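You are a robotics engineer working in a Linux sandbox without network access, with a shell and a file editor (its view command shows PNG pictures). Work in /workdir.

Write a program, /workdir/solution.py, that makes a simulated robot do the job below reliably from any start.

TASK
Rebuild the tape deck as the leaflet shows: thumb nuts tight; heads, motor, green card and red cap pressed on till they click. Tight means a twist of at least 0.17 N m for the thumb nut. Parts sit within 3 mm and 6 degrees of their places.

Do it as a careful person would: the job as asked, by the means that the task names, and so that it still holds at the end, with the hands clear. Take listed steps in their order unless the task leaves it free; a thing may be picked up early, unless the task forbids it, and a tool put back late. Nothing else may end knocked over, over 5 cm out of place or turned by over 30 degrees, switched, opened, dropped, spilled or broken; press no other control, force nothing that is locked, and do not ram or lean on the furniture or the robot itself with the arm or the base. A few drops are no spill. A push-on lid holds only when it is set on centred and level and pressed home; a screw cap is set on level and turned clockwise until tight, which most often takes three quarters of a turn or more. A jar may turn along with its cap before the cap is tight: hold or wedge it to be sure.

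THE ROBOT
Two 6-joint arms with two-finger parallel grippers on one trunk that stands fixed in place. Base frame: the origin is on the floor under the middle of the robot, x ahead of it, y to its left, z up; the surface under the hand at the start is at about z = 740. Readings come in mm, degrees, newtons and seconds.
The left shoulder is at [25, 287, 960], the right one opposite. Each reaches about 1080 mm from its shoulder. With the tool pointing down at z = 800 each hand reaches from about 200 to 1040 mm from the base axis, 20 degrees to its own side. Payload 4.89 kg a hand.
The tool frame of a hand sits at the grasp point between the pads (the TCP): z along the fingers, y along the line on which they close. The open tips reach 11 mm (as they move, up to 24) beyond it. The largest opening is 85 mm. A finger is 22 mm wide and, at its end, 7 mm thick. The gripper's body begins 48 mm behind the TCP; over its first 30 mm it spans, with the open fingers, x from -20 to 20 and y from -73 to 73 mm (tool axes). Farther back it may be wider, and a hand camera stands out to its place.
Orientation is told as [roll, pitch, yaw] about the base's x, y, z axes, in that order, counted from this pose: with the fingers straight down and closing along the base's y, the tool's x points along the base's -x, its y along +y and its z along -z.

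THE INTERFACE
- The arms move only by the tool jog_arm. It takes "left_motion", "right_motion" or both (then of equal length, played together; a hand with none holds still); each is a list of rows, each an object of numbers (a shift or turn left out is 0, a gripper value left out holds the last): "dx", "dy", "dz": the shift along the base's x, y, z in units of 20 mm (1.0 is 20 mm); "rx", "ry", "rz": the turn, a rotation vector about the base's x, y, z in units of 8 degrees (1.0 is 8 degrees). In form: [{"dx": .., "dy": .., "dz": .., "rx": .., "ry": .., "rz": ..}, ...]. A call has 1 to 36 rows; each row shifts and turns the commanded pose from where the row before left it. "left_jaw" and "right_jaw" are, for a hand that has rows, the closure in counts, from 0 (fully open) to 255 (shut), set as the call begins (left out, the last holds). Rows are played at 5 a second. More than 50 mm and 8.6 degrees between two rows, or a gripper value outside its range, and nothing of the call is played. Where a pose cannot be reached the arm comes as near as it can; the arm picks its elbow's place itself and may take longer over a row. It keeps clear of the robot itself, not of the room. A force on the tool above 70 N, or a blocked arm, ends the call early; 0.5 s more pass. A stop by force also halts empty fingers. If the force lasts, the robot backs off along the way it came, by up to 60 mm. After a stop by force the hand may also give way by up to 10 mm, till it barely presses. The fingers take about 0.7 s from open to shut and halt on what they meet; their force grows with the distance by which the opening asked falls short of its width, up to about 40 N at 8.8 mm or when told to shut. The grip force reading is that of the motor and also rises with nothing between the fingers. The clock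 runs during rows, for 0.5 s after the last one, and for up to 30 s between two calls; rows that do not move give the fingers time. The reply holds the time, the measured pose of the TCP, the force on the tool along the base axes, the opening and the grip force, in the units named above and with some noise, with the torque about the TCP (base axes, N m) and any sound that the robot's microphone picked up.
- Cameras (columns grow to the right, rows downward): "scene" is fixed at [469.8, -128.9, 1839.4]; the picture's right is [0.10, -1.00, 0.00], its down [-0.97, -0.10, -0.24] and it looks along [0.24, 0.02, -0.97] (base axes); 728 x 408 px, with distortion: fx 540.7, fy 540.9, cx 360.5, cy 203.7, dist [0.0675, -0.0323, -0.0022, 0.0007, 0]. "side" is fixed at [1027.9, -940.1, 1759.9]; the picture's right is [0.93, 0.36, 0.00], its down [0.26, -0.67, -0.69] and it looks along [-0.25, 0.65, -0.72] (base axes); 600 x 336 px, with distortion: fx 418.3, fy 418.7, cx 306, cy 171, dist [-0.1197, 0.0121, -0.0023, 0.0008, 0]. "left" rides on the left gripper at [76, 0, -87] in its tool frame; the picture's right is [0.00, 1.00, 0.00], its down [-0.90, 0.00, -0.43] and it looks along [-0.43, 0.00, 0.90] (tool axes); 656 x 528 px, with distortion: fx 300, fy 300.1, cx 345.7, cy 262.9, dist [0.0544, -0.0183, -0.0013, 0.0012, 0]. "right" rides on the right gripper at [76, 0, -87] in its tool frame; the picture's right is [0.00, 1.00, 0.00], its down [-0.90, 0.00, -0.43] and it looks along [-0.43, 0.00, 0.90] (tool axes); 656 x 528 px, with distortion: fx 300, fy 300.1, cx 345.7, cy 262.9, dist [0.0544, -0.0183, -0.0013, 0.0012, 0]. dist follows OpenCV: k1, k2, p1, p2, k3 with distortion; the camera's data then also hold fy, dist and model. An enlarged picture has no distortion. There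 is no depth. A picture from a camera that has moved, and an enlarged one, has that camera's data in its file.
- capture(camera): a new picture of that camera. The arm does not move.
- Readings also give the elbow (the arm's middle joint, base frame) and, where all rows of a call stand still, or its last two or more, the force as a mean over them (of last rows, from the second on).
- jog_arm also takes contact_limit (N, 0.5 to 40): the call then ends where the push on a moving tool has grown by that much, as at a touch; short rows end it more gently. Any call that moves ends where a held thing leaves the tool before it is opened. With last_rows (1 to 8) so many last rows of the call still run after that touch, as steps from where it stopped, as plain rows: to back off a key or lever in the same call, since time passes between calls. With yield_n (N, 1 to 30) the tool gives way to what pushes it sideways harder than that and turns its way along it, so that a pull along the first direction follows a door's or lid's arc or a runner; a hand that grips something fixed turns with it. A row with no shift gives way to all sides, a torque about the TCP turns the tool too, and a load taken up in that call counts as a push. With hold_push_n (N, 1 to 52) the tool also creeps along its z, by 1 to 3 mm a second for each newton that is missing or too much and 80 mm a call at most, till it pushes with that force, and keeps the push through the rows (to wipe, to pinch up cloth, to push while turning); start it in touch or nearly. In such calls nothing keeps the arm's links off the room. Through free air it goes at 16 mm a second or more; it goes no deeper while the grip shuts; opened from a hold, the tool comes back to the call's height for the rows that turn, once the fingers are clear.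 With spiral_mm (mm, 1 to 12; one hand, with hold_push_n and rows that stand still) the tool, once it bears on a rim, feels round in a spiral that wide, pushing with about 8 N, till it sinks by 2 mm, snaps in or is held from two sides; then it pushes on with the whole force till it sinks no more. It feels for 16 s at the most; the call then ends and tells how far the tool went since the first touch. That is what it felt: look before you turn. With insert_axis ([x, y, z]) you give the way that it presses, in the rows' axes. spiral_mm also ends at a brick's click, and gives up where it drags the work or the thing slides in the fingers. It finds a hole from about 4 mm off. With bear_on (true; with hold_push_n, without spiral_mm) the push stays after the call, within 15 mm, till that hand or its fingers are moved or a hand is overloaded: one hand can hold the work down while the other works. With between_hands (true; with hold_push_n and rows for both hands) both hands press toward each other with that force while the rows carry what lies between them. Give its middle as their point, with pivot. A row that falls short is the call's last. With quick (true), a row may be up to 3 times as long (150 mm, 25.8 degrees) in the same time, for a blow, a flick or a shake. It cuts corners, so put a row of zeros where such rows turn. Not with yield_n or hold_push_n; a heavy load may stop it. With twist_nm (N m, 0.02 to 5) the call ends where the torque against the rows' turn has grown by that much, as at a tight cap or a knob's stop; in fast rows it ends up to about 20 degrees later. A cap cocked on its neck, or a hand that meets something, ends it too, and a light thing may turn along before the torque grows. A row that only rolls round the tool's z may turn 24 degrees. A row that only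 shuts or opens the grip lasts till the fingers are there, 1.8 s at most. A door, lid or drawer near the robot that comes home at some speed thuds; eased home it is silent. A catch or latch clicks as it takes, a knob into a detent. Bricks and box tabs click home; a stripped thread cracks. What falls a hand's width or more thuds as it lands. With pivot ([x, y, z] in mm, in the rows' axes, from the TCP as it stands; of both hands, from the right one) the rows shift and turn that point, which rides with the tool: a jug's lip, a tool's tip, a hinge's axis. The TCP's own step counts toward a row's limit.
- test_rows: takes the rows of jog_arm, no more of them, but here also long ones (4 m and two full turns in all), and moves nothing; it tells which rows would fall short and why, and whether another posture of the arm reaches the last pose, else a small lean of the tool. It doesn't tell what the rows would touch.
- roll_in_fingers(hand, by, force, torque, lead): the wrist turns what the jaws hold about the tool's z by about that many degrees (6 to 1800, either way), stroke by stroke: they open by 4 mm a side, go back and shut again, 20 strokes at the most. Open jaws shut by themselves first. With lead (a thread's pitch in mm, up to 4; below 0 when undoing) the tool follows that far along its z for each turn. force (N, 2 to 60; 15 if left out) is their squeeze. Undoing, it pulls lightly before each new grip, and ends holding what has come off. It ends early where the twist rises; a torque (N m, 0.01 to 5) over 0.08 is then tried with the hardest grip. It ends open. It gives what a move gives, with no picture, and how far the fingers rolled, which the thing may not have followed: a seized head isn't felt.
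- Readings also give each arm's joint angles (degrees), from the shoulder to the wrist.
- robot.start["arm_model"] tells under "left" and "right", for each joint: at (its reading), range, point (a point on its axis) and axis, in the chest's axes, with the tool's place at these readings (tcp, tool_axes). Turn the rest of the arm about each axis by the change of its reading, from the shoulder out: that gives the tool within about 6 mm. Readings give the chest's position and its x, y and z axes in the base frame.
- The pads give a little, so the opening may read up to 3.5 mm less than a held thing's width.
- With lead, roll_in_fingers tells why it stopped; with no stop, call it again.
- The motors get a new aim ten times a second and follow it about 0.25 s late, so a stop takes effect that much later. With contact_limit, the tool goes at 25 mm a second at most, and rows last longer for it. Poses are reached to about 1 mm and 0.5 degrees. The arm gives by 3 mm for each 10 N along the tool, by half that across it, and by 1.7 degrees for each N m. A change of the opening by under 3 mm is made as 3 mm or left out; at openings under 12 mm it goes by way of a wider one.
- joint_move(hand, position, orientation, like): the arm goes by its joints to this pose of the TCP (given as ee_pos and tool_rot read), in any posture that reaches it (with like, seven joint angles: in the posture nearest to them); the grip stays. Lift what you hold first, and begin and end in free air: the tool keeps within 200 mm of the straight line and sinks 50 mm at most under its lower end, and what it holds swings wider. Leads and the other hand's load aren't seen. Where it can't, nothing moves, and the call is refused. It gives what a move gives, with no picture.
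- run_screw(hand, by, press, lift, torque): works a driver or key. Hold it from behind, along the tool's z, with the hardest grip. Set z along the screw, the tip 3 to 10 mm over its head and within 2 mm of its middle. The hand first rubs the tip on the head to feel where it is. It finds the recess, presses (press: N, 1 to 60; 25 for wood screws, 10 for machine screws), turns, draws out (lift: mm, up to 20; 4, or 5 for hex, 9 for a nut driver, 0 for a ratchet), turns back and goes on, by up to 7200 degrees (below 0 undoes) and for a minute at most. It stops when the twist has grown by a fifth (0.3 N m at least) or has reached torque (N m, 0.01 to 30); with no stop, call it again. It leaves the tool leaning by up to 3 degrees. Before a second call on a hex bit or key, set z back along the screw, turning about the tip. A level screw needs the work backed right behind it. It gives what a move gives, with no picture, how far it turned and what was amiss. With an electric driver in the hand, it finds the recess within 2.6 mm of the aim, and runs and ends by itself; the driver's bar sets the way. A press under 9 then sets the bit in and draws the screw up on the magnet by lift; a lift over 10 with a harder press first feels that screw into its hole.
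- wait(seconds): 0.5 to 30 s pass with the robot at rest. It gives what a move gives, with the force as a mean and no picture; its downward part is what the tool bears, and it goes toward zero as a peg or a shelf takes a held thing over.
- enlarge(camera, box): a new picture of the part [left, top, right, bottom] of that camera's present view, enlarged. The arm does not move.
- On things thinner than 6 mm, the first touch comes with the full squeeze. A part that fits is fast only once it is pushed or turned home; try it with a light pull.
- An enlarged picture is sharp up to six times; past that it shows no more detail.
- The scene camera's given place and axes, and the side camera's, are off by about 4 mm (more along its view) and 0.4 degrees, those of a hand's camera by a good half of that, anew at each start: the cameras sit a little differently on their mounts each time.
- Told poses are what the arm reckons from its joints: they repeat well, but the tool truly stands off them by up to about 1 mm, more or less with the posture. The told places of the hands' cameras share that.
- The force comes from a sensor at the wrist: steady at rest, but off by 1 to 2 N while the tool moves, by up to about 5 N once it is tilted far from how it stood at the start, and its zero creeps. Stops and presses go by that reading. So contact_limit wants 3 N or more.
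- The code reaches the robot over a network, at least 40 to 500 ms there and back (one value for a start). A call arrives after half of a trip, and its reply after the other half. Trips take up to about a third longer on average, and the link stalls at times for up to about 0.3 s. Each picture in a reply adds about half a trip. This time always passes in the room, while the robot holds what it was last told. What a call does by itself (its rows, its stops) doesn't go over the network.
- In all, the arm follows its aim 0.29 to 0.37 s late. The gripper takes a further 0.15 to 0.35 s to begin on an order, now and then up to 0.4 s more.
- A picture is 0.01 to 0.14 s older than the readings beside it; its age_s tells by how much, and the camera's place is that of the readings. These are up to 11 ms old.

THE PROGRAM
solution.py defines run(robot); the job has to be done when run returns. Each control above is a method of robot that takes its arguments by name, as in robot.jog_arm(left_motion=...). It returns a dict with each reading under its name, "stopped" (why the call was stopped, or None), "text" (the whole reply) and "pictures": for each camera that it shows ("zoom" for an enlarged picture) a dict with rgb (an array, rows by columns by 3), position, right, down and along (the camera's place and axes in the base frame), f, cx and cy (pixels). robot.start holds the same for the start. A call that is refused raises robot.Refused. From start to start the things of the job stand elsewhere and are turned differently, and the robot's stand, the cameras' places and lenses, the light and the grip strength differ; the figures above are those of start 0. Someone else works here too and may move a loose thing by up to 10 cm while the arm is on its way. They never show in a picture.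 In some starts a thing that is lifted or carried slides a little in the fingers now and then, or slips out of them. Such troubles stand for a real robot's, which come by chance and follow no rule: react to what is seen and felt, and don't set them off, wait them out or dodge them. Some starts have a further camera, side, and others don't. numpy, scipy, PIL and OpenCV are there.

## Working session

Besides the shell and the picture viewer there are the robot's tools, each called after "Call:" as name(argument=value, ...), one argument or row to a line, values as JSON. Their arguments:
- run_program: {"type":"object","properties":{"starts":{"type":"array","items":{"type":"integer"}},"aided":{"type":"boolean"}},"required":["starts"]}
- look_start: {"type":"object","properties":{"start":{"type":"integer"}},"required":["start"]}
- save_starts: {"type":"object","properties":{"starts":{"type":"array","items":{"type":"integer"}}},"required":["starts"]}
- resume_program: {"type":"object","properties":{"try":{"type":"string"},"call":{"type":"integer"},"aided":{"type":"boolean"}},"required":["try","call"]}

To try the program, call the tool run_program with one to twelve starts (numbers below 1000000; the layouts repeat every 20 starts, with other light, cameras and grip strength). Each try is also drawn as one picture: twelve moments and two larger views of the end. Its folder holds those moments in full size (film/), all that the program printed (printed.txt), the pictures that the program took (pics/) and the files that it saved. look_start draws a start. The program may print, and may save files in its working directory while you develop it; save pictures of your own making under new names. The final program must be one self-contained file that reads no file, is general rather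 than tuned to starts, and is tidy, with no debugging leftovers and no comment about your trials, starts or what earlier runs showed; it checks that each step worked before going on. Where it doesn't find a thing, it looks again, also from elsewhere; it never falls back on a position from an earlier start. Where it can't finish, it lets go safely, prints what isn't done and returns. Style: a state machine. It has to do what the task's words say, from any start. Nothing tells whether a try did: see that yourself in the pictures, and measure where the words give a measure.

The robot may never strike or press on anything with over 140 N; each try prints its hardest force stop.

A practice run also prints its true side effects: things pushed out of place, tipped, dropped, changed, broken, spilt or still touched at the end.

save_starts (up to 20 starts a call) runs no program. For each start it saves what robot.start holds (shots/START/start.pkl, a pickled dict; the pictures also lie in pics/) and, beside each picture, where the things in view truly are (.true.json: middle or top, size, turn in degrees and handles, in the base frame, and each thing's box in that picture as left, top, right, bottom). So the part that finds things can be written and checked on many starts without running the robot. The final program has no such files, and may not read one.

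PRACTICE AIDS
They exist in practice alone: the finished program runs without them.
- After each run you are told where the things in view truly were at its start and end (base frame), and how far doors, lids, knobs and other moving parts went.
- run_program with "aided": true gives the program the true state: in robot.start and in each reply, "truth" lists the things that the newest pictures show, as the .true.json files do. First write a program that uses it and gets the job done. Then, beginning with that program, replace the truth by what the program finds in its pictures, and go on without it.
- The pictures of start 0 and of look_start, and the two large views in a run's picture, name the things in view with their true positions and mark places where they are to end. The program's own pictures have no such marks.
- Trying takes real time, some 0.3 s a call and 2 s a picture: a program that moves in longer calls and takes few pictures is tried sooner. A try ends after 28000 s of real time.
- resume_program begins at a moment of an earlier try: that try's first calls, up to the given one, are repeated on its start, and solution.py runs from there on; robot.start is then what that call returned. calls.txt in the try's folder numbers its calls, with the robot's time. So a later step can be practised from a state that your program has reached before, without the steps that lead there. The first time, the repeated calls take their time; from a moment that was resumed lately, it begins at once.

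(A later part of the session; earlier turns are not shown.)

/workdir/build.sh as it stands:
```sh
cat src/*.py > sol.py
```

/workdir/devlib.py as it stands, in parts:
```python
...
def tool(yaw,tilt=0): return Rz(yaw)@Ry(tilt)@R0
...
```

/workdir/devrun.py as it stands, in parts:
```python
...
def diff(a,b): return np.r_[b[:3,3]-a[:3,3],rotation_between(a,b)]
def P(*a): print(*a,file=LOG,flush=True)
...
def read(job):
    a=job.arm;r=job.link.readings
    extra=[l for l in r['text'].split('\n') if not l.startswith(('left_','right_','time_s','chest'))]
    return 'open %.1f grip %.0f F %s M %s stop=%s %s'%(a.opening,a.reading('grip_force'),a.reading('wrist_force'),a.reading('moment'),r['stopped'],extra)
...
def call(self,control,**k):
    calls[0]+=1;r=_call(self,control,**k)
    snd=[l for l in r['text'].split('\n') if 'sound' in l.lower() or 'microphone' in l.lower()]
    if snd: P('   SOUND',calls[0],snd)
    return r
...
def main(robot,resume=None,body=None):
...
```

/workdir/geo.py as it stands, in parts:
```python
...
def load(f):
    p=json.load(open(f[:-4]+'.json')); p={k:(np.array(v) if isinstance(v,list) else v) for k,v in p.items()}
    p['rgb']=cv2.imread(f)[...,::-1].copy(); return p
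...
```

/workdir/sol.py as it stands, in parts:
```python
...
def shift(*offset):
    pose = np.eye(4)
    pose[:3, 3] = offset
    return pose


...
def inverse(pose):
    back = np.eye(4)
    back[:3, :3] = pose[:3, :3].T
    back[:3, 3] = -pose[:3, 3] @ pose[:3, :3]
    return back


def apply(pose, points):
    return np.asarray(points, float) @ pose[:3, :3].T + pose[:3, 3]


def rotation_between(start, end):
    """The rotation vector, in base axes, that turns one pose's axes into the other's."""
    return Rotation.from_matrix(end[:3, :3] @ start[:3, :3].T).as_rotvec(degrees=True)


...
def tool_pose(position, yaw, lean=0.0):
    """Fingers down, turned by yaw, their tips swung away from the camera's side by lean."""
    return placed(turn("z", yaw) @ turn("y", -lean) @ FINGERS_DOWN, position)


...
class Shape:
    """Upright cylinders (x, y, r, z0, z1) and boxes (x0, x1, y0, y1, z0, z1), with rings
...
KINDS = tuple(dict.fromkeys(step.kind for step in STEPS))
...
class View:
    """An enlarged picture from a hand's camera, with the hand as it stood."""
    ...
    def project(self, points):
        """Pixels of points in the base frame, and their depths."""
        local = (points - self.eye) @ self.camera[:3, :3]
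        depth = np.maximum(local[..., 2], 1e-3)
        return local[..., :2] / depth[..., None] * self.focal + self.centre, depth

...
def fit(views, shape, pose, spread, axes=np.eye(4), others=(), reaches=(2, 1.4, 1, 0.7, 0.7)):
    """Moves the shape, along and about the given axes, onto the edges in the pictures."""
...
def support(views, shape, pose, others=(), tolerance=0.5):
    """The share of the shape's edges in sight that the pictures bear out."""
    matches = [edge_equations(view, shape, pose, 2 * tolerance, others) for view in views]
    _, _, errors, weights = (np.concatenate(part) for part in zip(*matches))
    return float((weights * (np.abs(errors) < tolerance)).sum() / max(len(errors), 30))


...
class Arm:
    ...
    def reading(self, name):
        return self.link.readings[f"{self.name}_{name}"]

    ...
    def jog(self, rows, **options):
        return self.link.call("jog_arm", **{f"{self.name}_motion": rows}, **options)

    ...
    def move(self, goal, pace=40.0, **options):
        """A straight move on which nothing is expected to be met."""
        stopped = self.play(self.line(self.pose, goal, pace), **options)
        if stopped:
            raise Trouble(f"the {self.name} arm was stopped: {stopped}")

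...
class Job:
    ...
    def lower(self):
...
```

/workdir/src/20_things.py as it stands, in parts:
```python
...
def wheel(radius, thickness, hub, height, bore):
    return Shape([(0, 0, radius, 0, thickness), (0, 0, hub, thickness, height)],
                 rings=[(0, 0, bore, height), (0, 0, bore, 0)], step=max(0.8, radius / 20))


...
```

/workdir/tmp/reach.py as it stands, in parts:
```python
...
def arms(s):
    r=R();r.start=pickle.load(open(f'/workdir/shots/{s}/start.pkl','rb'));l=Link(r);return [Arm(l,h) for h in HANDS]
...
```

View /workdir/tmp/m1.png

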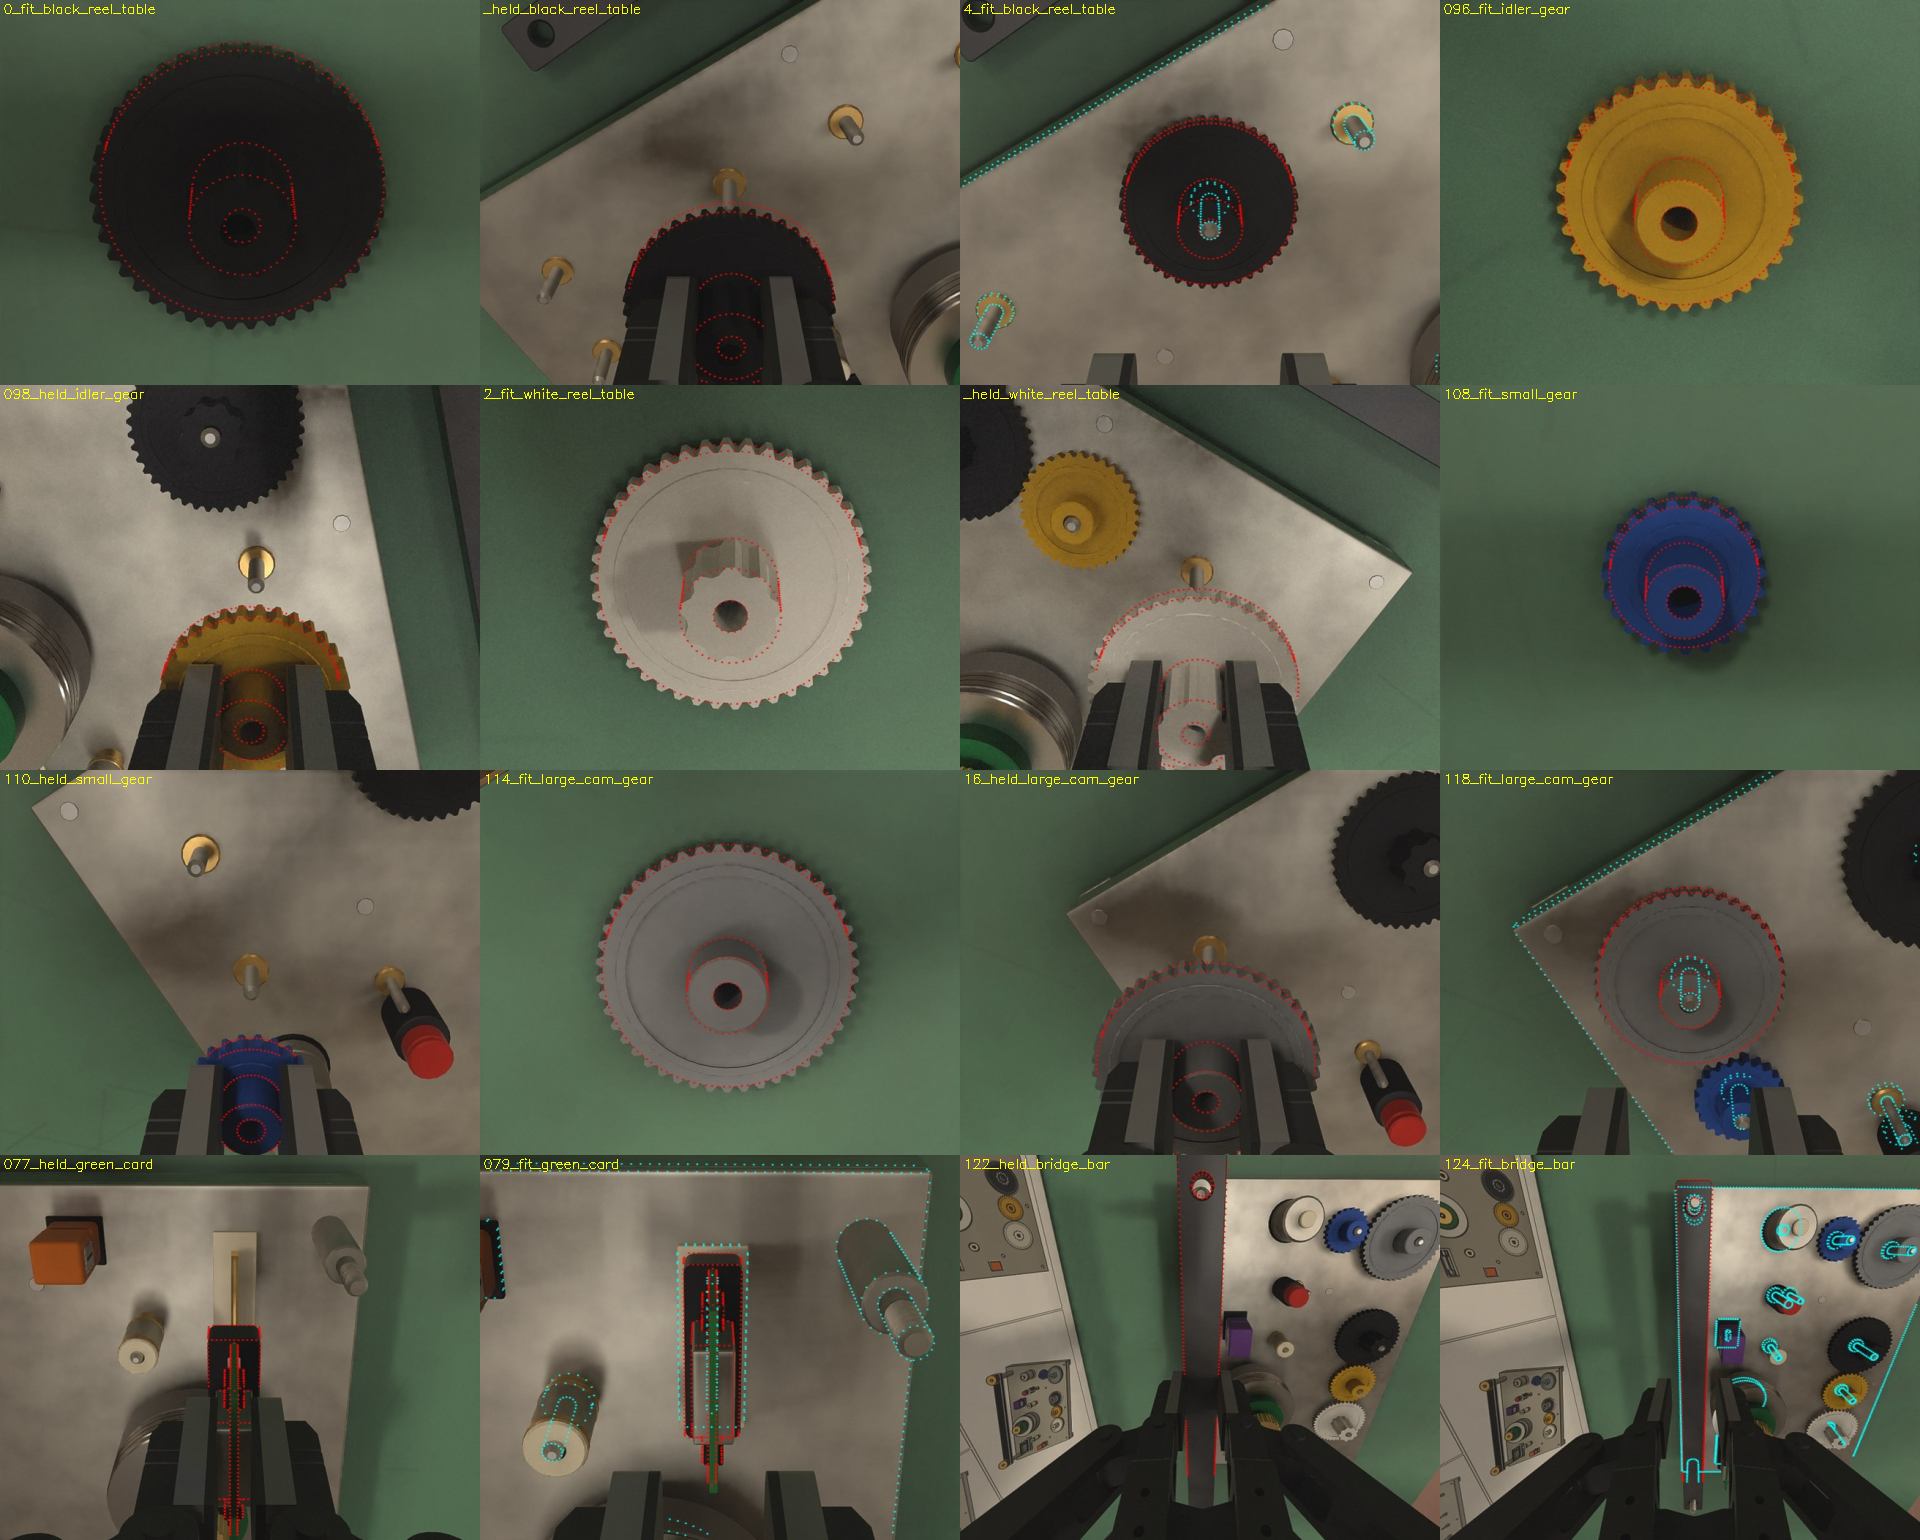

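```bash
cd /workdir/runs/010_start28 && sed -e 's/\["[a-z]* joints allow[^]]*\]"\]//' -e 's/stopped in row \([0-9]*\) .*/TOUCH\1/' log.txt | cut -c1-170 | sed -n '150,340p' | grep -v -e '^==' -e lifted -e 'plan '
```

```text
   gripped open 16.0 grip 37 F [0.2, 1.8, -1.1] M [-0.11, -0.09, -0.12] stop=None 
  #58 held [-5.69  0.01 31.31] change [-0.42  0.1   0.01  0.    0.15 -0.  ] support 0.98
   put open 16.0 grip 36 F [-0.4, -1.2, 0.8] M [0.08, -0.07, -0.09] stop=TOUCH6
  #59 [('small gea', 0.74), ('erase hea', 0.97), ('black ree', 0.7)]
  #60 fit [626.31 350.32 740.  ] support [0.95]
   gripped open 16.0 grip 37 F [-0.3, 0.1, 0.1] M [-0.02, -0.04, 0.01] stop=None 
  #61 held [-0.16 -0.17 33.31] change [-0.35 -0.12  0.01  0.   -0.2   0.01] support 0.79
  #62 held [-0.2  -0.21 33.31] change [-0.03 -0.04 -0.    0.    0.09 -0.01] support 0.74
  #63 deck change [-0.15 -0.46  0.04  0.   -0.    0.03] support 0.82
   entry off [-0.14  0.46 12.19  0.2  -0.19 -0.02] open 16.0 grip 37 F [-0.6, 0.4, 0.0] M [-0.06, -0.1, 0.01] stop=None 
   lowered off [ 0.26  0.46  6.29 -0.31 -0.02 -0.02] open 16.0 grip 37 F [-0.1, -0.1, 1.8] M [-0.05, -0.08, 0.01] stop=TOUCH5
   pushed off [ 0.16  0.36  6.29 -0.2  -0.21 -0.02] open 16.0 grip 37 F [-0.5, 0.8, 9.5] M [0.0, -0.09, 0.01] stop=None 
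   pushed off [-0.04  0.06  0.89 -0.31 -0.02 -0.02] open 16.0 grip 37 F [-4.4, 0.8, 13.3] M [0.0, 0.04, 0.0] stop=None ["left joints allow a turn about the tool's z of: [
   pushed off [-0.04 -0.14  0.19 -0.21 -0.01 -0.02] open 16.0 grip 36 F [-8.3, -1.1, 29.1] M [0.13, 0.15, 0.02] stop=None 
  #64 fit [677.61 192.71 765.5 ] support [0.9, 0.5]
  #65 [('large cam', 0.86), ('black ree', 0.7), ('red cap', 0.97), ('green car_', 0.67)]
  #66 fit [501.88 263.29 740.  ] support [1.0]
   gripped open 12.9 grip 36 F [-0.8, 0.4, 0.6] M [-0.05, -0.13, 0.01] stop=None 
  #67 held [ 0.38 -0.07 25.31] change [ 0.36  0.46  0.01  0.   -0.1  -0.  ] support 0.80
  #68 held [ 0.46 -0.04 25.33] change [ 0.08  0.03  0.01  0.   -0.08 -0.  ] support 0.95
  #69 deck change [-0.05 -1.02  0.03 -0.   -0.   -0.18] support 0.89
   entry off [-0.02  0.6  10.49  0.09 -0.25 -0.33] open 12.9 grip 37 F [-0.8, 0.5, -0.1] M [-0.07, -0.12, 0.0] stop=None 
   lowered off [0.18 0.6  1.29 0.01 0.24 0.27] open 12.9 grip 37 F [-1.3, 0.6, 1.0] M [-0.03, -0.17, 0.01] stop=TOUCH6
   pushed off [ 0.28  0.6   1.09 -0.04  0.15  0.17] open 12.9 grip 37 F [-4.0, 1.9, 10.1] M [-0.01, -0.12, 0.01] stop=None 
   pushed off [-0.02  1.   -0.01  0.05  0.1   0.27] open 12.9 grip 37 F [-6.8, 3.3, 20.2] M [0.07, -0.01, 0.02] stop=None ["left joints allow a turn about the tool's z of
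   pushed off [ 0.38  1.   -1.51  0.    0.02  0.27] open 12.9 grip 37 F [-9.3, 4.7, 29.8] M [0.09, 0.08, 0.02] stop=None 
  #70 fit [710.84  11.14 790.39] support [0.52, 0.29]
  #71 [('large cam', 0.86), ('black ree', 0.7), ('green car_', 0.69)]
  #72 fit [510.44 307.9  746.58] support [0.83]
   gripped open 39.5 grip 37 F [-1.0, -0.6, 1.2] M [0.09, -0.13, 0.15] stop=None 
  #73 held [ 4.19 -0.   31.37] change [-0.13  0.24  0.05  0.   -0.03  0.01] support 0.81
   put open 39.5 grip 37 F [-0.2, 1.6, -0.7] M [-0.16, -0.2, -0.17] stop=TOUCH6
  #74 [('green car', 0.72)]
  #75 fit [624.9  400.11 740.  ] support [0.92]
   gripped open 8.0 grip 36 F [-0.5, 0.1, 0.2] M [-0.03, -0.09, 0.03] stop=None 
  #76 held [-0.39  0.06 40.5 ] change [-0.18 -0.21  0.    0.   -0.1  -0.26] support 0.88
  #77 held [-0.44  0.03 40.5 ] change [-0.05 -0.03  0.    0.01 -0.05  0.03] support 0.84
  #78 deck change [-0.27  1.12 -0.02 -0.    0.    0.16] support 0.87
   entry off [ 0.03  0.14 10.    0.25 -0.08  0.12] open 8.0 grip 37 F [-0.6, 0.3, 0.3] M [-0.06, -0.08, 0.01] stop=None 
   lowered off [ 0.33  0.24  5.7   0.15 -0.08  0.12] open 8.0 grip 37 F [-0.7, 0.7, 0.9] M [-0.16, -0.07, -0.01] stop=TOUCH4
   pushed off [ 0.43  0.24  5.6   0.15 -0.08  0.02] open 8.0 grip 37 F [-3.3, 2.0, 11.1] M [-0.2, 0.08, -0.04] stop=None 
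   pushed off [ 0.13 -0.26  3.3   0.25 -0.08  0.12] open 8.0 grip 37 F [-5.7, 2.4, 19.0] M [-0.08, 0.17, 0.0] stop=None 
   pushed off [ 0.03 -0.16  0.2   0.26 -0.27  0.12] open 8.0 grip 37 F [-9.1, 2.9, 29.3] M [-0.04, 0.08, 0.0] stop=None ["left joints allow a turn about the tool's z of: 
  #79 fit [732.65 177.52 765.5 ] support [0.91, 0.76]
  #80 [('motor_', 0.87)]
  #81 fit [ 776.1  -387.42  752.1 ] support [0.7]
   gripped open 24.3 grip 36 F [1.7, -1.1, 0.9] M [0.2, 0.08, -0.25] stop=None 
  #82 held [11.19  0.75 29.42] change [ 0.66  0.67  0.01 -0.    0.09  0.01] support 0.71
   put open 24.3 grip 37 F [-1.9, 0.1, 2.2] M [0.0, -0.07, 0.02] stop=TOUCH6
  #83 [('motor', 0.76), ('thumb nut', 0.95)]
  #84 fit [ 749.76 -299.45  740.  ] support [0.86]
   gripped open 24.3 grip 37 F [0.4, -0.3, 1.3] M [0.08, 0.07, -0.02] stop=None 
  #85 held [-0.11  0.71 32.53] change [-0.23  0.31  0.03  0.02 -0.34  0.  ] support 0.79
  #86 held [-0.17  0.58 32.54] change [-0.07 -0.13  0.02  0.04 -0.27  0.  ] support 0.92
  #87 deck change [ 0.02 -0.24 -0.04  0.   -0.    0.05] support 0.80
   entry off [ 0.13 -0.4  10.74 -0.45 -0.21 -0.01] open 24.3 grip 36 F [0.3, -0.7, 0.9] M [0.13, 0.05, -0.04] stop=None 
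   lowered off [-0.27  0.5   1.74  0.04 -0.12  0.09] open 24.3 grip 37 F [0.5, -0.4, 2.0] M [0.09, 0.07, -0.02] stop=TOUCH5
   pushed off [-0.17  0.5   1.54  0.12 -0.19  0.09] open 24.3 grip 37 F [-1.6, -1.6, 9.5] M [0.11, 0.12, -0.02] stop=None 
   pushed off [-0.17  0.5   1.44  0.05 -0.26 -0.01] open 24.3 grip 37 F [-4.5, -2.8, 19.4] M [0.01, 0.19, -0.02] stop=None 
   pushed off [-0.17  0.6   0.04  0.12 -0.33 -0.01] open 24.3 grip 37 F [-7.4, -4.2, 29.8] M [0.01, 0.19, -0.02] stop=None ["right joints allow a turn about the tool's z 
  #88 fit [715.28 -31.87 765.42] support [0.91, 0.69]
  #89 [('small gea', 0.73), ('black ree', 0.59)]
  #90 fit [626.23 283.03 740.  ] support [0.28]
   gripped open 15.2 grip 36 F [-0.8, 0.1, -0.3] M [-0.04, -0.11, 0.02] stop=None 
  #91 held [ 0.62  0.75 29.59] change [ 0.36  0.52 -0.01 -0.    0.01  0.  ] support 0.32
  #92 held [ 1.55  0.41 29.59] change [ 0.92 -0.34 -0.    0.   -0.02 -0.  ] support 0.29
  #93 deck change [ 0.16 -0.02 -0.03  0.   -0.    0.04] support 0.71
   entry off [-0.3   0.21 26.7  -0.05  0.13  0.04] open 15.2 grip 37 F [-1.4, -0.1, 0.3] M [0.0, -0.2, 0.02] stop=None 
   lowered off [-0.3   0.41 22.2  -0.    0.22  0.04] open 15.2 grip 37 F [-0.6, 0.2, 0.8] M [0.02, -0.03, 0.02] stop=TOUCH4
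  #94 fit [633.1   49.96 765.91] support [0.33, 0.65]
  #95 [('idler gea', 0.66), ('thumb nut', 0.94)]
  #96 fit [ 770.26 -120.09  740.  ] support [0.61]
   gripped open 14.1 grip 37 F [0.1, 0.1, 3.0] M [0.01, 0.04, -0.02] stop=None 
  #97 held [ 0.84 -0.47 29.79] change [ 0.65 -0.02 -0.01 -0.   -0.14  0.  ] support 0.51
  #98 held [ 0.96 -0.31 29.79] change [ 0.12  0.16 -0.01  0.01 -0.01  0.  ] support 0.48
  #99 deck change [-0.26  0.29 -0.03 -0.   -0.   -0.16] support 0.98
   entry off [ 0.8  -0.57 22.42  0.2   0.26  0.19] open 14.1 grip 37 F [0.4, -0.2, 1.2] M [0.05, 0.05, -0.03] stop=None 
   lowered off [ 0.6  -0.47 16.52 -0.01  0.2   0.19] open 14.1 grip 37 F [0.1, -1.6, 1.2] M [0.06, 0.07, -0.02] stop=TOUCH5
  #100 fit [630.49  95.19 765.9 ] support [0.53, 0.81]
  #101 [('thumb nut', 0.98), ('white ree', 0.72)]
  #102 fit [ 635.93 -298.72  740.  ] support [0.61]
   gripped open 15.2 grip 37 F [0.4, -0.1, 0.9] M [0.04, 0.06, -0.01] stop=None 
  #103 held [ 0.04  0.6  30.21] change [-0.18  0.13  0.01  0.    0.04  0.  ] support 0.43
  #104 held [ 0.76  1.29 30.2 ] change [ 0.73  0.69 -0.01 -0.    0.01 -0.  ] support 0.51
  #105 deck change [-0.47 -0.09 -0.02 -0.   -0.   -0.06] support 0.70
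   entry off [-0.48 -0.14 27.12  0.14 -0.21 -0.34] open 15.2 grip 37 F [0.3, -0.2, 0.9] M [0.06, 0.04, -0.02] stop=None 
   lowered off [-0.78  0.26  0.32  0.14 -0.21  0.26] open 15.2 grip 37 F [0.0, -0.1, 1.5] M [0.06, 0.03, -0.01] stop=TOUCH12
  #106 fit [627.79 140.04 765.88] support [0.39, 0.5]
  #107 [('small gea', 0.66)]
  #108 fit [696.39 298.43 740.  ] support [0.61]
   gripped open 12.9 grip 37 F [0.2, 0.2, 1.2] M [-0.04, 0.03, 0.01] stop=None 
  #109 held [ 0.28  0.14 29.5 ] change [ 0.17 -0.04  0.    0.   -0.06  0.  ] support 0.55
  #110 held [ 0.31  0.1  29.51] change [ 0.04 -0.04  0.    0.   -0.09  0.  ] support 0.51
  #111 deck change [ 1.36 -0.04 -0.01  0.   -0.    0.08] support 0.91
   entry off [-0.63  0.15 22.76  0.2  -0.04  0.12] open 12.9 grip 37 F [-0.9, 0.3, -0.3] M [-0.06, -0.13, 0.01] stop=None 
   lowered off [-0.13  0.25  0.26 -0.29 -0.12 -0.38] open 12.9 grip 37 F [-1.6, 0.2, 1.9] M [-0.03, -0.12, 0.02] stop=TOUCH10
  #112 fit [676.06 -27.92 765.83] support [0.52, 0.62]
  #113 [('large cam', 0.81)]
  #114 fit [501.17 397.48 740.  ] support [0.59]
   gripped open 16.0 grip 37 F [-0.2, 0.5, 0.5] M [-0.08, -0.02, 0.01] stop=None 
  #115 held [ 0.15  0.33 30.  ] change [ 0.16 -0.8   0.   -0.   -0.1  -0.  ] support 0.50
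  #116 held [ 0.26 -0.06 30.01] change [ 0.11 -0.4   0.01  0.   -0.05  0.  ] support 0.49
  #117 deck change [-0.22  0.16 -0.01  0.   -0.    0.08] support 0.70
   entry off [-0.22  0.7  22.26  0.25  0.04  0.03] open 16.0 grip 37 F [0.0, -0.3, 0.8] M [0.03, -0.01, 0.0] stop=None 
   lowered off [-0.02 -0.3   0.26 -0.25 -0.04  0.03] open 16.0 grip 37 F [0.0, 0.3, 1.1] M [-0.05, 0.03, 0.01] stop=TOUCH10
  #118 fit [634.89 -23.81 765.82] support [0.47, 0.55]
  #119 [('unknown', 0.0), ('bridge ba', 0.83), ('unknown', 0.14), ('unknown', 0.13)]
  #120 fit [549.23 133.12 740.  ] support [0.77]
   gripped open 17.9 grip 37 F [-0.5, 0.2, 0.8] M [-0.05, -0.06, 0.01] stop=None 
```

```bash
cd /workdir && python3 - <<'E'
import re
s=open('devrun.py').read()
s=s.replace("if 'sound' in l.lower() or 'microphone' in l.lower()]","if l.startswith('heard')]")
s=s.replace("""if not l.startswith(('left_','right_','time_s','chest'))]""","""if not l.startswith(('left_','right_','time_s','chest','heard','left joints','right joints','stopped'))]""")
open('devrun.py','w').write(s)
E
cat > tmp/exp_db.py <<'E'
import devrun
from devrun import *
def body(job):
    a=job.arms[1];P=devrun.P
    goal=tool_pose((700,-50,900),20)
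    a.move(goal)
    def off(): return diff(goal,a.pose)
    for ax in ('dy','dx'):
        for sgn,n in ((1,10),(-1,14),(1,6)):
            L=[]
            for i in range(n):
                a.jog([{ax:sgn*0.25/20}]);L.append(off()[1 if ax=='dy' else 0])
            P(ax,sgn,np.array(L))
    # excursions
    for k,(dx,dy,dz) in enumerate([(0,5,0),(0,5,0),(0,-5,0),(0,-5,0),(5,0,0),(-5,0,0),(0,0,5),(0,0,-5),(0,5,5),(0,5,5),(0,2,2),(0,-2,2)]):
        r=dict(dx=dx/20,dy=dy/20,dz=dz/20)
        a.jog([r,{k:-v for k,v in r.items()},{}]);P((dx,dy,dz),off(),a.reading('joint angles'))
    for i in range(12):
        a.jog([{'dz':-3/20}]);P('down',off())
    P(job.link.readings['text'])
E
cat > solution.py <<'E'
import sys; sys.path[:0]=['/workdir','/workdir/tmp']
import devrun,exp_db
def run(robot): devrun.main(robot,body=exp_db.body)
E
sh build.sh
```

```text
(no output)
```

Call:
run_program(
  starts=[28],
)

```text
start 28: the program ran to its end; ended at 106 s after 85 calls; force stops 0; side effects: none; picture: runs/011_start28/film.png
truly, at the start (base frame, mm): deck chassis middle [688.0, 76.0, 779.0], turned -87.0 degrees; dull drum half middle [835.0, 463.0, 752.0], turned -24.0 degrees; shiny drum half middle [884.0, -264.0, 751.0], turned 48.0 degrees; large cam gear middle [501.0, 397.0, 749.0], turned -31.0 degrees; reel table middle [637.0, -298.0, 751.0], turned -70.0 degrees; reel table middle [627.0, 282.0, 751.0], turned -99.0 degrees; idler gear middle [770.0, -120.0, 748.0], turned -67.0 degrees; small gear middle [697.0, 298.0, 748.0], turned -79.0 degrees; guide roller middle [556.0, -167.0, 750.0], turned -17.0 degrees; guide roller middle [836.0, 7.0, 750.0], turned 69.0 degrees; pinch roller middle [589.0, -143.0, 751.0], turned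 -83.0 degrees; bridge bar middle [549.0, 133.0, 744.0], turned -85.0 degrees; roller cap middle [502.0, 263.0, 745.0], turned -20.0 degrees; loading motor middle [783.0, -373.0, 752.0], turned 65.0 degrees; erase head middle [693.0, 350.0, 747.0], turned -134.0 degrees; audio head middle [491.0, 139.0, 748.0], turned -40.0 degrees
truly, at the end (base frame, mm): deck chassis middle [688.0, 76.0, 779.0], turned -87.0 degrees; dull drum half middle [835.0, 463.0, 752.0], turned -24.0 degrees; shiny drum half middle [884.0, -264.0, 751.0], turned 48.0 degrees; large cam gear middle [501.0, 397.0, 749.0], turned -31.0 degrees; reel table middle [637.0, -298.0, 751.0], turned -70.0 degrees; reel table middle [627.0, 282.0, 751.0], turned -99.0 degrees; idler gear middle [770.0, -120.0, 748.0], turned -67.0 degrees; small gear middle [697.0, 298.0, 748.0], turned -79.0 degrees; guide roller middle [556.0, -167.0, 750.0], turned -17.0 degrees; guide roller middle [836.0, 7.0, 750.0], turned 69.0 degrees; pinch roller middle [589.0, -143.0, 751.0], turned -83.0 degrees; bridge bar middle [549.0, 133.0, 744.0], turned -85.0 degrees; roller cap middle [502.0, 263.0, 745.0], turned -20.0 degrees; loading motor middle [783.0, -373.0, 752.0], turned 65.0 degrees; erase head middle [693.0, 350.0, 747.0], turned -134.0 degrees; audio head middle [491.0, 139.0, 748.0], turned -40.0 degrees
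```

```bash
cd /workdir && cat runs/011_start28/log.txt | cut -c1-260
```

```text
dy 1 [0.  0.  0.  0.  1.3 1.2 1.2 1.2 2.3 2.3]
dy -1 [ 2.3  2.3  1.2  1.2  1.2  1.2  1.2  0.4  0.5  0.5  0.5  0.5 -0.7 -0.6]
dy 1 [-0.6 -0.6  0.2  0.2  0.2  0.2]
dx 1 [0.5 0.4 1.4 1.2 1.2 1.2 1.9 1.9 1.9 1.9]
dx -1 [ 1.9  1.9  1.9  1.9  1.2  1.3  1.3  1.3  0.4  0.4  0.4  0.4  0.4 -0.8]
dx 1 [-0.9  0.3  0.3  0.3  0.3  0.3]
(0, 5, 0) [ 1.2   0.6  -0.1  -0.16  0.15  0.1 ] [19.6, 38.9, 0.0, 73.5, 112.1, 90.1, -0.4]
(0, 5, 0) [ 1.2   0.5  -0.1  -0.16  0.15  0.1 ] [19.6, 38.8, 0.0, 73.5, 112.1, 90.1, -0.4]
(0, -5, 0) [ 0.4   0.7  -0.2  -0.16  0.15  0.1 ] [19.7, 38.8, 0.0, 73.6, 112.1, 90.1, -0.4]
(0, -5, 0) [ 0.5   1.    0.   -0.16  0.15  0.1 ] [19.7, 38.8, 0.0, 73.5, 112.1, 90.1, -0.4]
(5, 0, 0) [ 0.5   0.9  -0.3  -0.16  0.15  0.1 ] [19.7, 38.8, 0.0, 73.6, 112.2, 90.1, -0.4]
(-5, 0, 0) [ 0.6   0.9  -0.6  -0.16  0.15  0.1 ] [19.7, 38.8, 0.0, 73.5, 112.1, 90.1, -0.4]
(0, 0, 5) [ 0.7   0.9   0.   -0.16  0.15  0.1 ] [19.7, 38.8, 0.0, 73.5, 112.1, 90.1, -0.4]
(0, 0, -5) [ 0.7   0.9  -0.4  -0.16  0.15  0.1 ] [19.7, 38.8, 0.0, 73.5, 112.1, 90.1, -0.4]
(0, 5, 5) [ 0.8   0.7   0.   -0.16  0.15  0.1 ] [19.6, 38.8, 0.0, 73.5, 112.1, 90.1, -0.4]
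(0, 5, 5) [ 0.6   1.   -0.3  -0.16  0.15  0.1 ] [19.7, 38.8, 0.0, 73.5, 112.1, 90.1, -0.4]
(0, 2, 2) [ 0.6   0.8  -0.7  -0.16  0.15  0.1 ] [19.6, 38.8, 0.0, 73.6, 112.2, 90.1, -0.4]
(0, -2, 2) [ 0.6   0.8  -0.6  -0.16  0.15  0.1 ] [19.7, 38.8, 0.0, 73.6, 112.2, 90.1, -0.4]
down [ 0.7   0.9  -3.6  -0.16  0.15  0.1 ]
down [ 0.6   0.7  -6.6  -0.16  0.15  0.1 ]
down [ 0.7   0.6  -9.5  -0.16  0.15  0.1 ]
down [  0.5    0.9  -12.5   -0.16   0.15   0.1 ]
down [  0.9    0.8  -15.5   -0.16   0.15   0.1 ]
down [  0.5    0.9  -18.6   -0.16   0.15   0.1 ]
down [  0.6    0.9  -21.7   -0.16   0.15   0.1 ]
down [  0.6    0.9  -24.2   -0.16   0.15   0.1 ]
down [  0.6    0.9  -27.3   -0.16   0.15   0.1 ]
down [  0.6    0.9  -30.4   -0.16   0.15   0.1 ]
down [  0.6    0.9  -33.4   -0.16   0.15   0.1 ]
down [  0.6    1.   -36.5   -0.16   0.15   0.1 ]
time_s: 105.8
left_ee_pos: [696.6, 340.1, 1039.1]
left_tool_rot: [0.0, 0.0, 0.0]
left_wrist_force: [-1.3, 0.0, 0.5]
left_moment: [0.02, -0.18, 0.01]
left_opening: 85.1
left_grip_force: 0.1
left_joint angles: [-4.9, 19.7, 0.0, 81.9, 101.7, 90.0, -4.9]
left_elbow: [204.0, 425.1, 1359.9]
right_ee_pos: [700.6, -49.0, 863.5]
right_tool_rot: [-0.1, 0.2, 20.1]
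right_wrist_force: [0.4, -0.7, 0.1]
right_moment: [0.1, 0.04, 0.03]
right_opening: 85.1
right_grip_force: 0.1
right_joint angles: [19.7, 40.9, 0.0, 75.6, 116.3, 90.1, -0.4]
right_elbow: [320.1, -319.9, 1281.0]
right joints allow a turn about the tool's z of: [170.0, -170.0]
chest position: [0.0, -0.1, 960.0]
chest axes: [[1.0, 0.0, 0.0], [0.0, 1.0, 0.0], [0.0, 0.0, 1.0]]
```

```bash
cd /workdir && python3 - <<'E'
import pickle
S=pickle.load(open('shots/0/start.pkl','rb'))
m=S['arm_model']['right']
for k,v in m.items():
    print(k,v if k!='joints' else '')
    if k=='joints':
        for j in v: print('  ',j)
E
ls runs/010_start28/ck | tr '\n' ' '; sed -n '128,142p' runs/010_start28/calls.txt | cut -c1-200; sed -e 's/\["[a-z]* joints allow[^]]*\]"\]//' runs/010_start28/log.txt | tail -32 | cut -c1-200
```

```text
at [-9.98, 1.85, 0.0, 99.37, 101.37, 90.12, -9.94]
range [[-170.0, 170.0], [-95.0, 112.0], [0.0, 0.0], [2.0, 164.0], [-66.0, 273.0], [-170.0, 170.0], [-175.0, 175.0]]
point [[60.0, -420.0, 0.0], [83.9, -284.1, 0.0], [83.9, -284.1, 0.0], [74.7, -415.5, 424.8], [453.4, -482.1, 348.6], [475.4, -357.1, 348.6], [574.1, -374.7, 248.8]]
axis [[0.0, 0.0, 1.0], [0.1734, 0.9849, 0.0], [0.0, 0.0, 0.0], [0.1734, 0.9849, 0.0], [-0.1734, -0.9849, 0.0], [-0.9849, 0.1734, -0.0029], [0.0025, -0.0025, -1.0]]
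slides [False, False, False, False, False, False, False]
tcp [574.5, -375.0, 106.8]
tool_axes [[-1.0, 0.0007, -0.0025], [0.0007, 1.0, -0.0025], [0.0025, -0.0025, -1.0]]
107.pkl 141.pkl 167.pkl 191.pkl 218.pkl 235.pkl 269.pkl 286.pkl 311.pkl 343.pkl 357.pkl 379.pkl 397.pkl 428.pkl 455.pkl 481.pkl 507.pkl 529.pkl 53.pkl 555.pkl 576.pkl 85.pkl 128 239.3 s enlarge
129 240.9 s jog_arm
130 242.2 s jog_arm
131 243.6 s jog_arm
132 244.9 s jog_arm
133 246.3 s jog_arm
134 247.7 s jog_arm
135 249.5 s jog_arm
136 313.6 s roll_in_fingers
137 377.0 s roll_in_fingers
138 411.4 s roll_in_fingers
139 413.4 s jog_arm
140 414.9 s jog_arm
141 415.2 s enlarge
142 418.5 s jog_arm
   lowered off [-0.02 -0.3   0.26 -0.25 -0.04  0.03] open 16.0 grip 37 F [0.0, 0.3, 1.1] M [-0.05, 0.03, 0.01] stop=stopped in row 10 (left hand): the force on the tool changed by as much as was asked
== release [large cam gear] call 552 t=1173 real=984
  #118 fit [634.89 -23.81 765.82] support [0.47, 0.55]
== find [bridge bar] call 555 t=1177 real=988
  #119 [('unknown', 0.0), ('bridge ba', 0.83), ('unknown', 0.14), ('unknown', 0.13)]
  #120 fit [549.23 133.12 740.  ] support [0.77]
== pick [bridge bar] call 558 t=1182 real=992
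  plan left 0.8 w18 (552,108,765 y95 l0) (771,56,824 y93 l-0) mounts
   gripped open 17.9 grip 37 F [-0.5, 0.2, 0.8] M [-0.05, -0.06, 0.01] stop=None 
   lifted open 17.9 grip 37 F [0.0, 0.0, -1.4] M [-0.05, -0.01, -0.01] stop=None 
  #121 held [-25.13  -0.14  24.86] change [-0.21  0.03 -0.04 -0.    0.73 -0.04] support 0.93
== aim [bridge bar] call 564 t=1194 real=998
  #122 held [-25.12  -0.11  24.86] change [ 0.02  0.02 -0.    0.   -0.43  0.11] support 0.90
  #123 deck change [ 0.48  0.22 -0.18  0.   -0.    0.05] support 0.85
== lower [bridge bar] call 566 t=1197 real=1000
   entry off [ 0.44 -0.65 22.82  0.08  0.41  0.2 ] open 17.9 grip 37 F [-0.6, 0.5, -0.4] M [-0.12, -0.08, 0.01] stop=None 
   lowered off [ 0.24 -0.05  1.22 -0.1  -0.1   0.1 ] open 17.9 grip 37 F [0.1, 0.7, 1.0] M [-0.16, 0.03, 0.01] stop=stopped in row 10 (left hand): the force on the tool changed by as much as was asked
== release [bridge bar] call 573 t=1209 real=1010
  #124 fit [770.16  81.47 799.05] support [0.91, 0.37]
== find [thumb nut] call 576 t=1212 real=1014
Traceback (most recent call last):
  File "/workdir/devrun.py", line 82, in main
    body(job) if body else job.run()
                           ~~~~~~~^^
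  File "/workdir/sol.py", line 1145, in run
    state = state()
  File "/workdir/sol.py", line 1215, in find
    plan = Planner(self.scene, self.arms, thing, self.step).plan()
  File "/workdir/sol.py", line 1114, in plan
    raise Trouble(f"no hand can take the {self.thing.kind.name} where it lies")
sol.Trouble: no hand can take the thumb nut where it lies
```

```bash
cd /workdir && cat > tmp/lv.py <<'E'
import sys,pickle;sys.path.insert(0,'/workdir')
import numpy as np,cv2,sol,dbg
from sol import *
np.set_printoptions(precision=2,suppress=True,linewidth=200)
K={k.name:k for k in KINDS}
def lv(run,n):
    d=pickle.load(open('/workdir/runs/%s/views/%03d.pkl'%(run,n),'rb'))
    v=View(d['pic'],d['tool'],d['mount'],d['opening']);v.opening=d['opening'];return v,d
def diff(a,b): return np.r_[b[:3,3]-a[:3,3],rotation_between(a,b)]
E
cat > tmp/gear.py <<'E'
from lv import *
out=[]
for n,h in ((90,21),(96,16),(102,21),(108,16),(114,17),(24,14)):
    v,d=lv('010_start28',n);p=d['poses'][0]
    bore=Shape([(0,0,0.5,h-2,h-1)],rings=[(0,0,2.83 if n!=24 else 3.35,h)],step=0.3)
    p=fit([v],bore,p,(2,2,1e-4,1e-4,1e-4,1e-4),reaches=(1.2,.7,.5,.4))
    print(d['kind'],diff(d['poses'][0],p))
    for z in (5,h):
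        if n==24 and z==5: continue
        r=np.arange(0,30 if z==5 else 15,0.1);a=np.radians(np.arange(0,360,0.5))
        pts=np.stack([r[:,None]*np.cos(a),r[:,None]*np.sin(a),z+0*r[:,None]*a],-1)
        px=v.project(apply(p,pts))[0].astype(np.float32)
        im=cv2.remap(v.rgb,px,None,cv2.INTER_LINEAR)
        im=np.clip((im/im.max())**(0.45 if n==90 else .8)*255,0,255).astype(np.uint8)[...,::-1].copy()
        for q in range(0,len(r),20): cv2.putText(im,'%d'%(q/10),(0,q+4),0,.35,(0,255,255),1);im[q,16:30]=(0,255,255)
        out.append(im if z!=5 else im[80:])
A=np.vstack(out[:6]);B=np.vstack(out[6:]);H=max(len(A),len(B));M=np.zeros((H,1440,3),np.uint8);M[:len(A),:720]=A;M[:len(B),720:]=B
cv2.imwrite('m1.png',M)
E
cd tmp && python3 gear.py
```

```text
black reel table [ 0.97 -0.69  0.    0.    0.    0.  ]
idler gear [-0.    0.02 -0.   -0.    0.   -0.  ]
white reel table [-0.04 -0.06 -0.    0.    0.    0.  ]
small gear [ 0.07 -0.02  0.    0.    0.    0.  ]
large cam gear [ 0.04  0.01 -0.    0.    0.   -0.  ]
thumb nut [-0.03  0.06 -0.   -0.    0.   -0.  ]
```

View /workdir/tmp/m1.png

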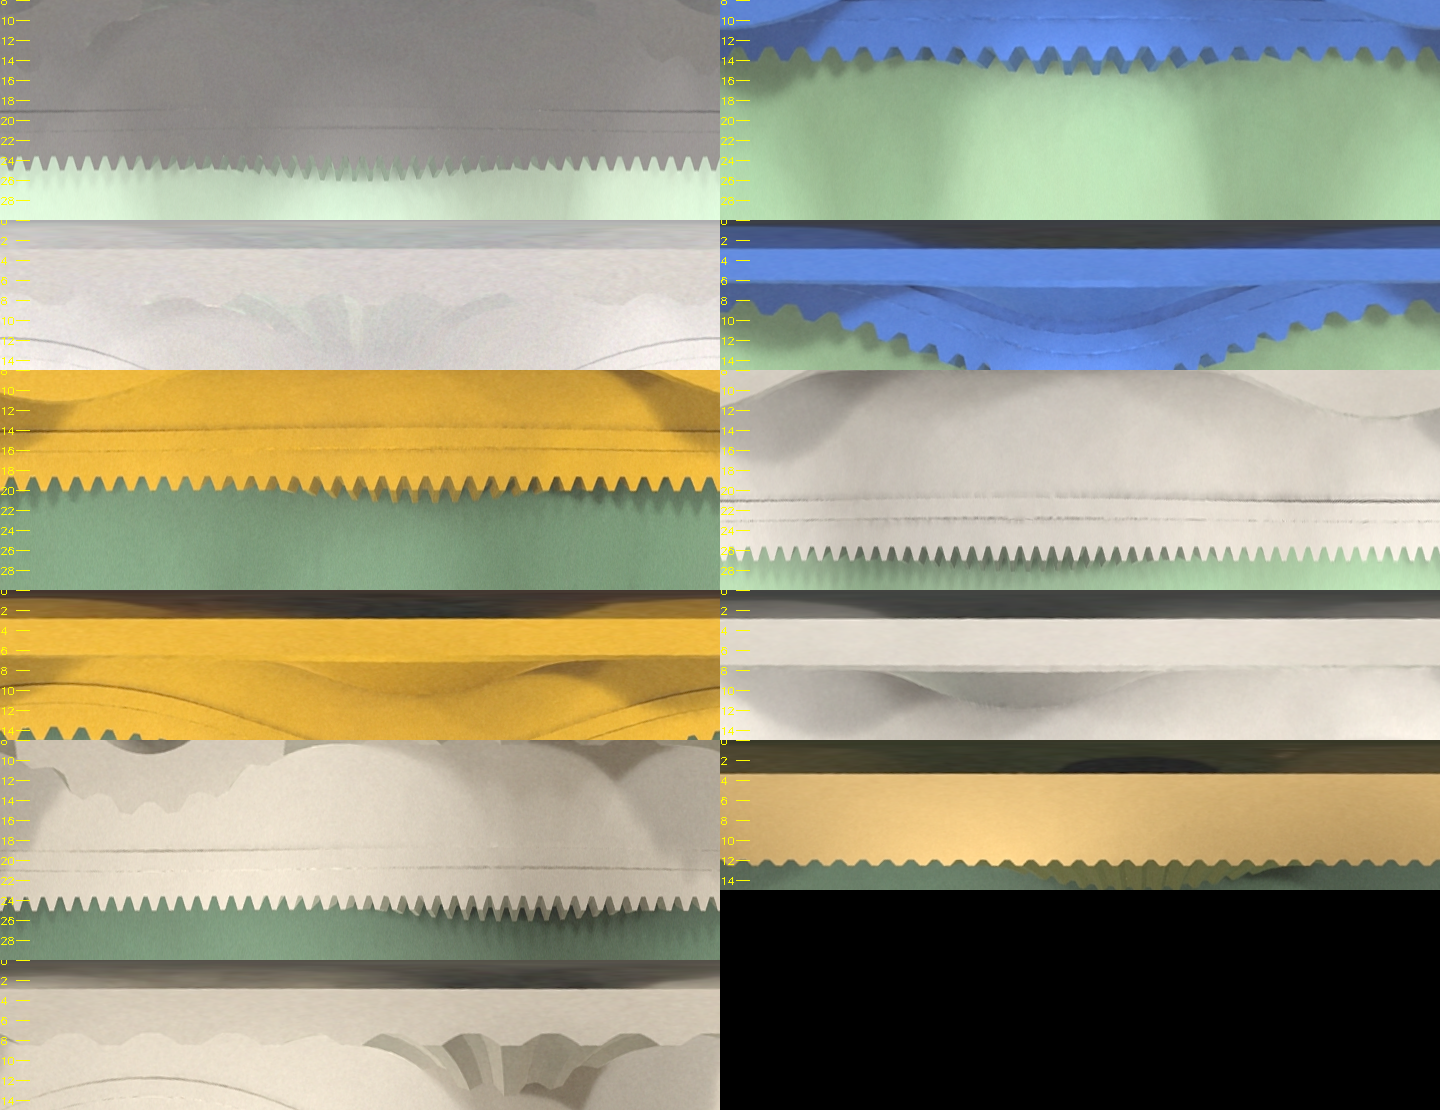

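```bash
cd /workdir/tmp && cat > gear2.py <<'E'
from lv import *
rng=np.random.default_rng(0)
G={'black reel table':(25,8,21),'white reel table':(25,8,21),'idler gear':(20,6.9,16),'small gear':(14,6.4,16),'large cam gear':(27,7.9,17)}
def m0(R,hub,h): return wheel(R-1.2,5,hub,h,2.83)
def m1(R,hub,h): return Shape([(0,0,R-1.4,0,5),(0,0,hub,5,h)],rings=[(0,0,2.83,h),(0,0,2.83,0),(0,0,R,0),(0,0,R,5)],step=0.8)
def m2(R,hub,h): return Shape([(0,0,R-1.4,0,5),(0,0,hub,5,h)],rings=[(0,0,2.83,h),(0,0,2.83,0),(0,0,R,0),(0,0,R,5),(0,0,R-6,5.3)],step=0.8)
def m3(R,hub,h): return Shape([(0,0,R-1.4,0,5),(0,0,hub,5,h)],rings=[(0,0,2.83,h),(0,0,2.83,0),(0,0,R,0),(0,0,R,5),(0,0,R-6,5.3)],step=0.5)
for n in (90,91,92,94,96,97,98,100,102,103,104,106,108,109,110,112,114,115,116,118):
    v,d=lv('010_start28',n);p0=d['poses'][0] if 'poses' in d else v.tool@d['held']
    s='%3d %-6s %-4s'%(n,d['kind'][:6],d['what'])
    for m in (m0,m1,m2):
        sh=m(*G[d['kind']]);R=[];S=[]
        for i in range(8):
            a=i*np.pi/4;p=shift(1.3*np.cos(a),1.3*np.sin(a),0)@p0
            p=fit([v],sh,p,(3,3,1e-4,1e-4,1e-4,1e-4),reaches=(3,2,1.4,1,.7,.7));R.append((inverse(v.tool)@p)[:2,3]-(0 if 'held' in d else (inverse(v.tool)@p0)[:2,3]));S.append(support([v],sh,p))
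        s+=' | %s sd %.2f sup %.2f'%(np.mean(R,0),np.linalg.norm(np.std(R,0)),np.mean(S))
    print(s)
E
python3 gear2.py
```

```text
 90 black  fit  | [ 0.02 -0.29] sd 0.34 sup 0.29 | [-1.07 -0.7 ] sd 0.01 sup 0.39 | [-1.1  -0.71] sd 0.00 sup 0.38
 91 black  held | [1.13 0.55] sd 0.54 sup 0.32 | [-0.47  0.05] sd 0.10 sup 0.41 | [-0.26  0.07] sd 0.13 sup 0.37
 92 black  held | [2.11 0.02] sd 0.24 sup 0.34 | [ 0.13 -0.04] sd 0.10 sup 0.35 | [ 0.25 -0.09] sd 0.17 sup 0.31
 94 black  fit  | [0.59 0.19] sd 0.72 sup 0.34 | [-0.12 -0.32] sd 0.00 sup 0.43 | [-0.16 -0.32] sd 0.00 sup 0.40
 96 idler  fit  | [ 0.07 -0.01] sd 0.01 sup 0.65 | [-0.01 -0.  ] sd 0.00 sup 0.65 | [-0.07 -0.01] sd 0.00 sup 0.69
 97 idler  held | [0.63 0.46] sd 0.53 sup 0.52 | [0.45 0.69] sd 0.06 sup 0.56 | [0.42 0.69] sd 0.13 sup 0.57
 98 idler  held | [0.99 0.68] sd 0.48 sup 0.51 | [0.45 0.68] sd 0.03 sup 0.54 | [0.58 0.71] sd 0.30 sup 0.52
100 idler  fit  | [0.7  0.15] sd 0.02 sup 0.61 | [0.74 0.12] sd 0.00 sup 0.63 | [0.67 0.11] sd 0.00 sup 0.64
102 white  fit  | [ 0.03 -0.01] sd 0.06 sup 0.60 | [ 0.03 -0.03] sd 0.00 sup 0.62 | [ 0.01 -0.03] sd 0.00 sup 0.59
103 white  held | [0.58 0.96] sd 0.72 sup 0.45 | [-0.01  0.6 ] sd 0.01 sup 0.49 | [-0.03  0.61] sd 0.03 sup 0.47
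104 white  held | [0.45 1.51] sd 0.21 sup 0.51 | [0.06 0.72] sd 0.20 sup 0.45 | [0.4  1.19] sd 0.64 sup 0.39
106 white  fit  | [-0.54 -0.47] sd 0.01 sup 0.58 | [-0.49 -0.5 ] sd 0.00 sup 0.60 | [-0.54 -0.49] sd 0.00 sup 0.55
108 small  fit  | [ 0.01 -0.  ] sd 0.01 sup 0.60 | [-0.06 -0.02] sd 0.00 sup 0.63 | [-0.08 -0.02] sd 0.00 sup 0.64
109 small  held | [0.28 0.15] sd 0.01 sup 0.55 | [0.18 0.15] sd 0.02 sup 0.46 | [0.18 0.13] sd 0.02 sup 0.44
110 small  held | [0.33 0.09] sd 0.03 sup 0.50 | [0.15 0.08] sd 0.03 sup 0.47 | [0.2  0.08] sd 0.12 sup 0.44
112 small  fit  | [-0.28  0.19] sd 0.03 sup 0.59 | [-0.44  0.2 ] sd 0.01 sup 0.60 | [-0.49  0.2 ] sd 0.01 sup 0.61
114 large  fit  | [-0.    0.01] sd 0.01 sup 0.64 | [-0.01  0.  ] sd 0.00 sup 0.60 | [-0.09  0.02] sd 0.00 sup 0.63
115 large  held | [0.28 0.11] sd 0.32 sup 0.53 | [0.11 0.06] sd 0.01 sup 0.53 | [0.02 0.06] sd 0.04 sup 0.54
116 large  held | [ 0.37 -0.22] sd 0.19 sup 0.51 | [ 0.24 -0.03] sd 0.03 sup 0.51 | [0.08 0.  ] sd 0.10 sup 0.52
118 large  fit  | [-0.75 -0.14] sd 0.05 sup 0.57 | [-0.83 -0.14] sd 0.00 sup 0.52 | [-0.95 -0.14] sd 0.01 sup 0.54
```

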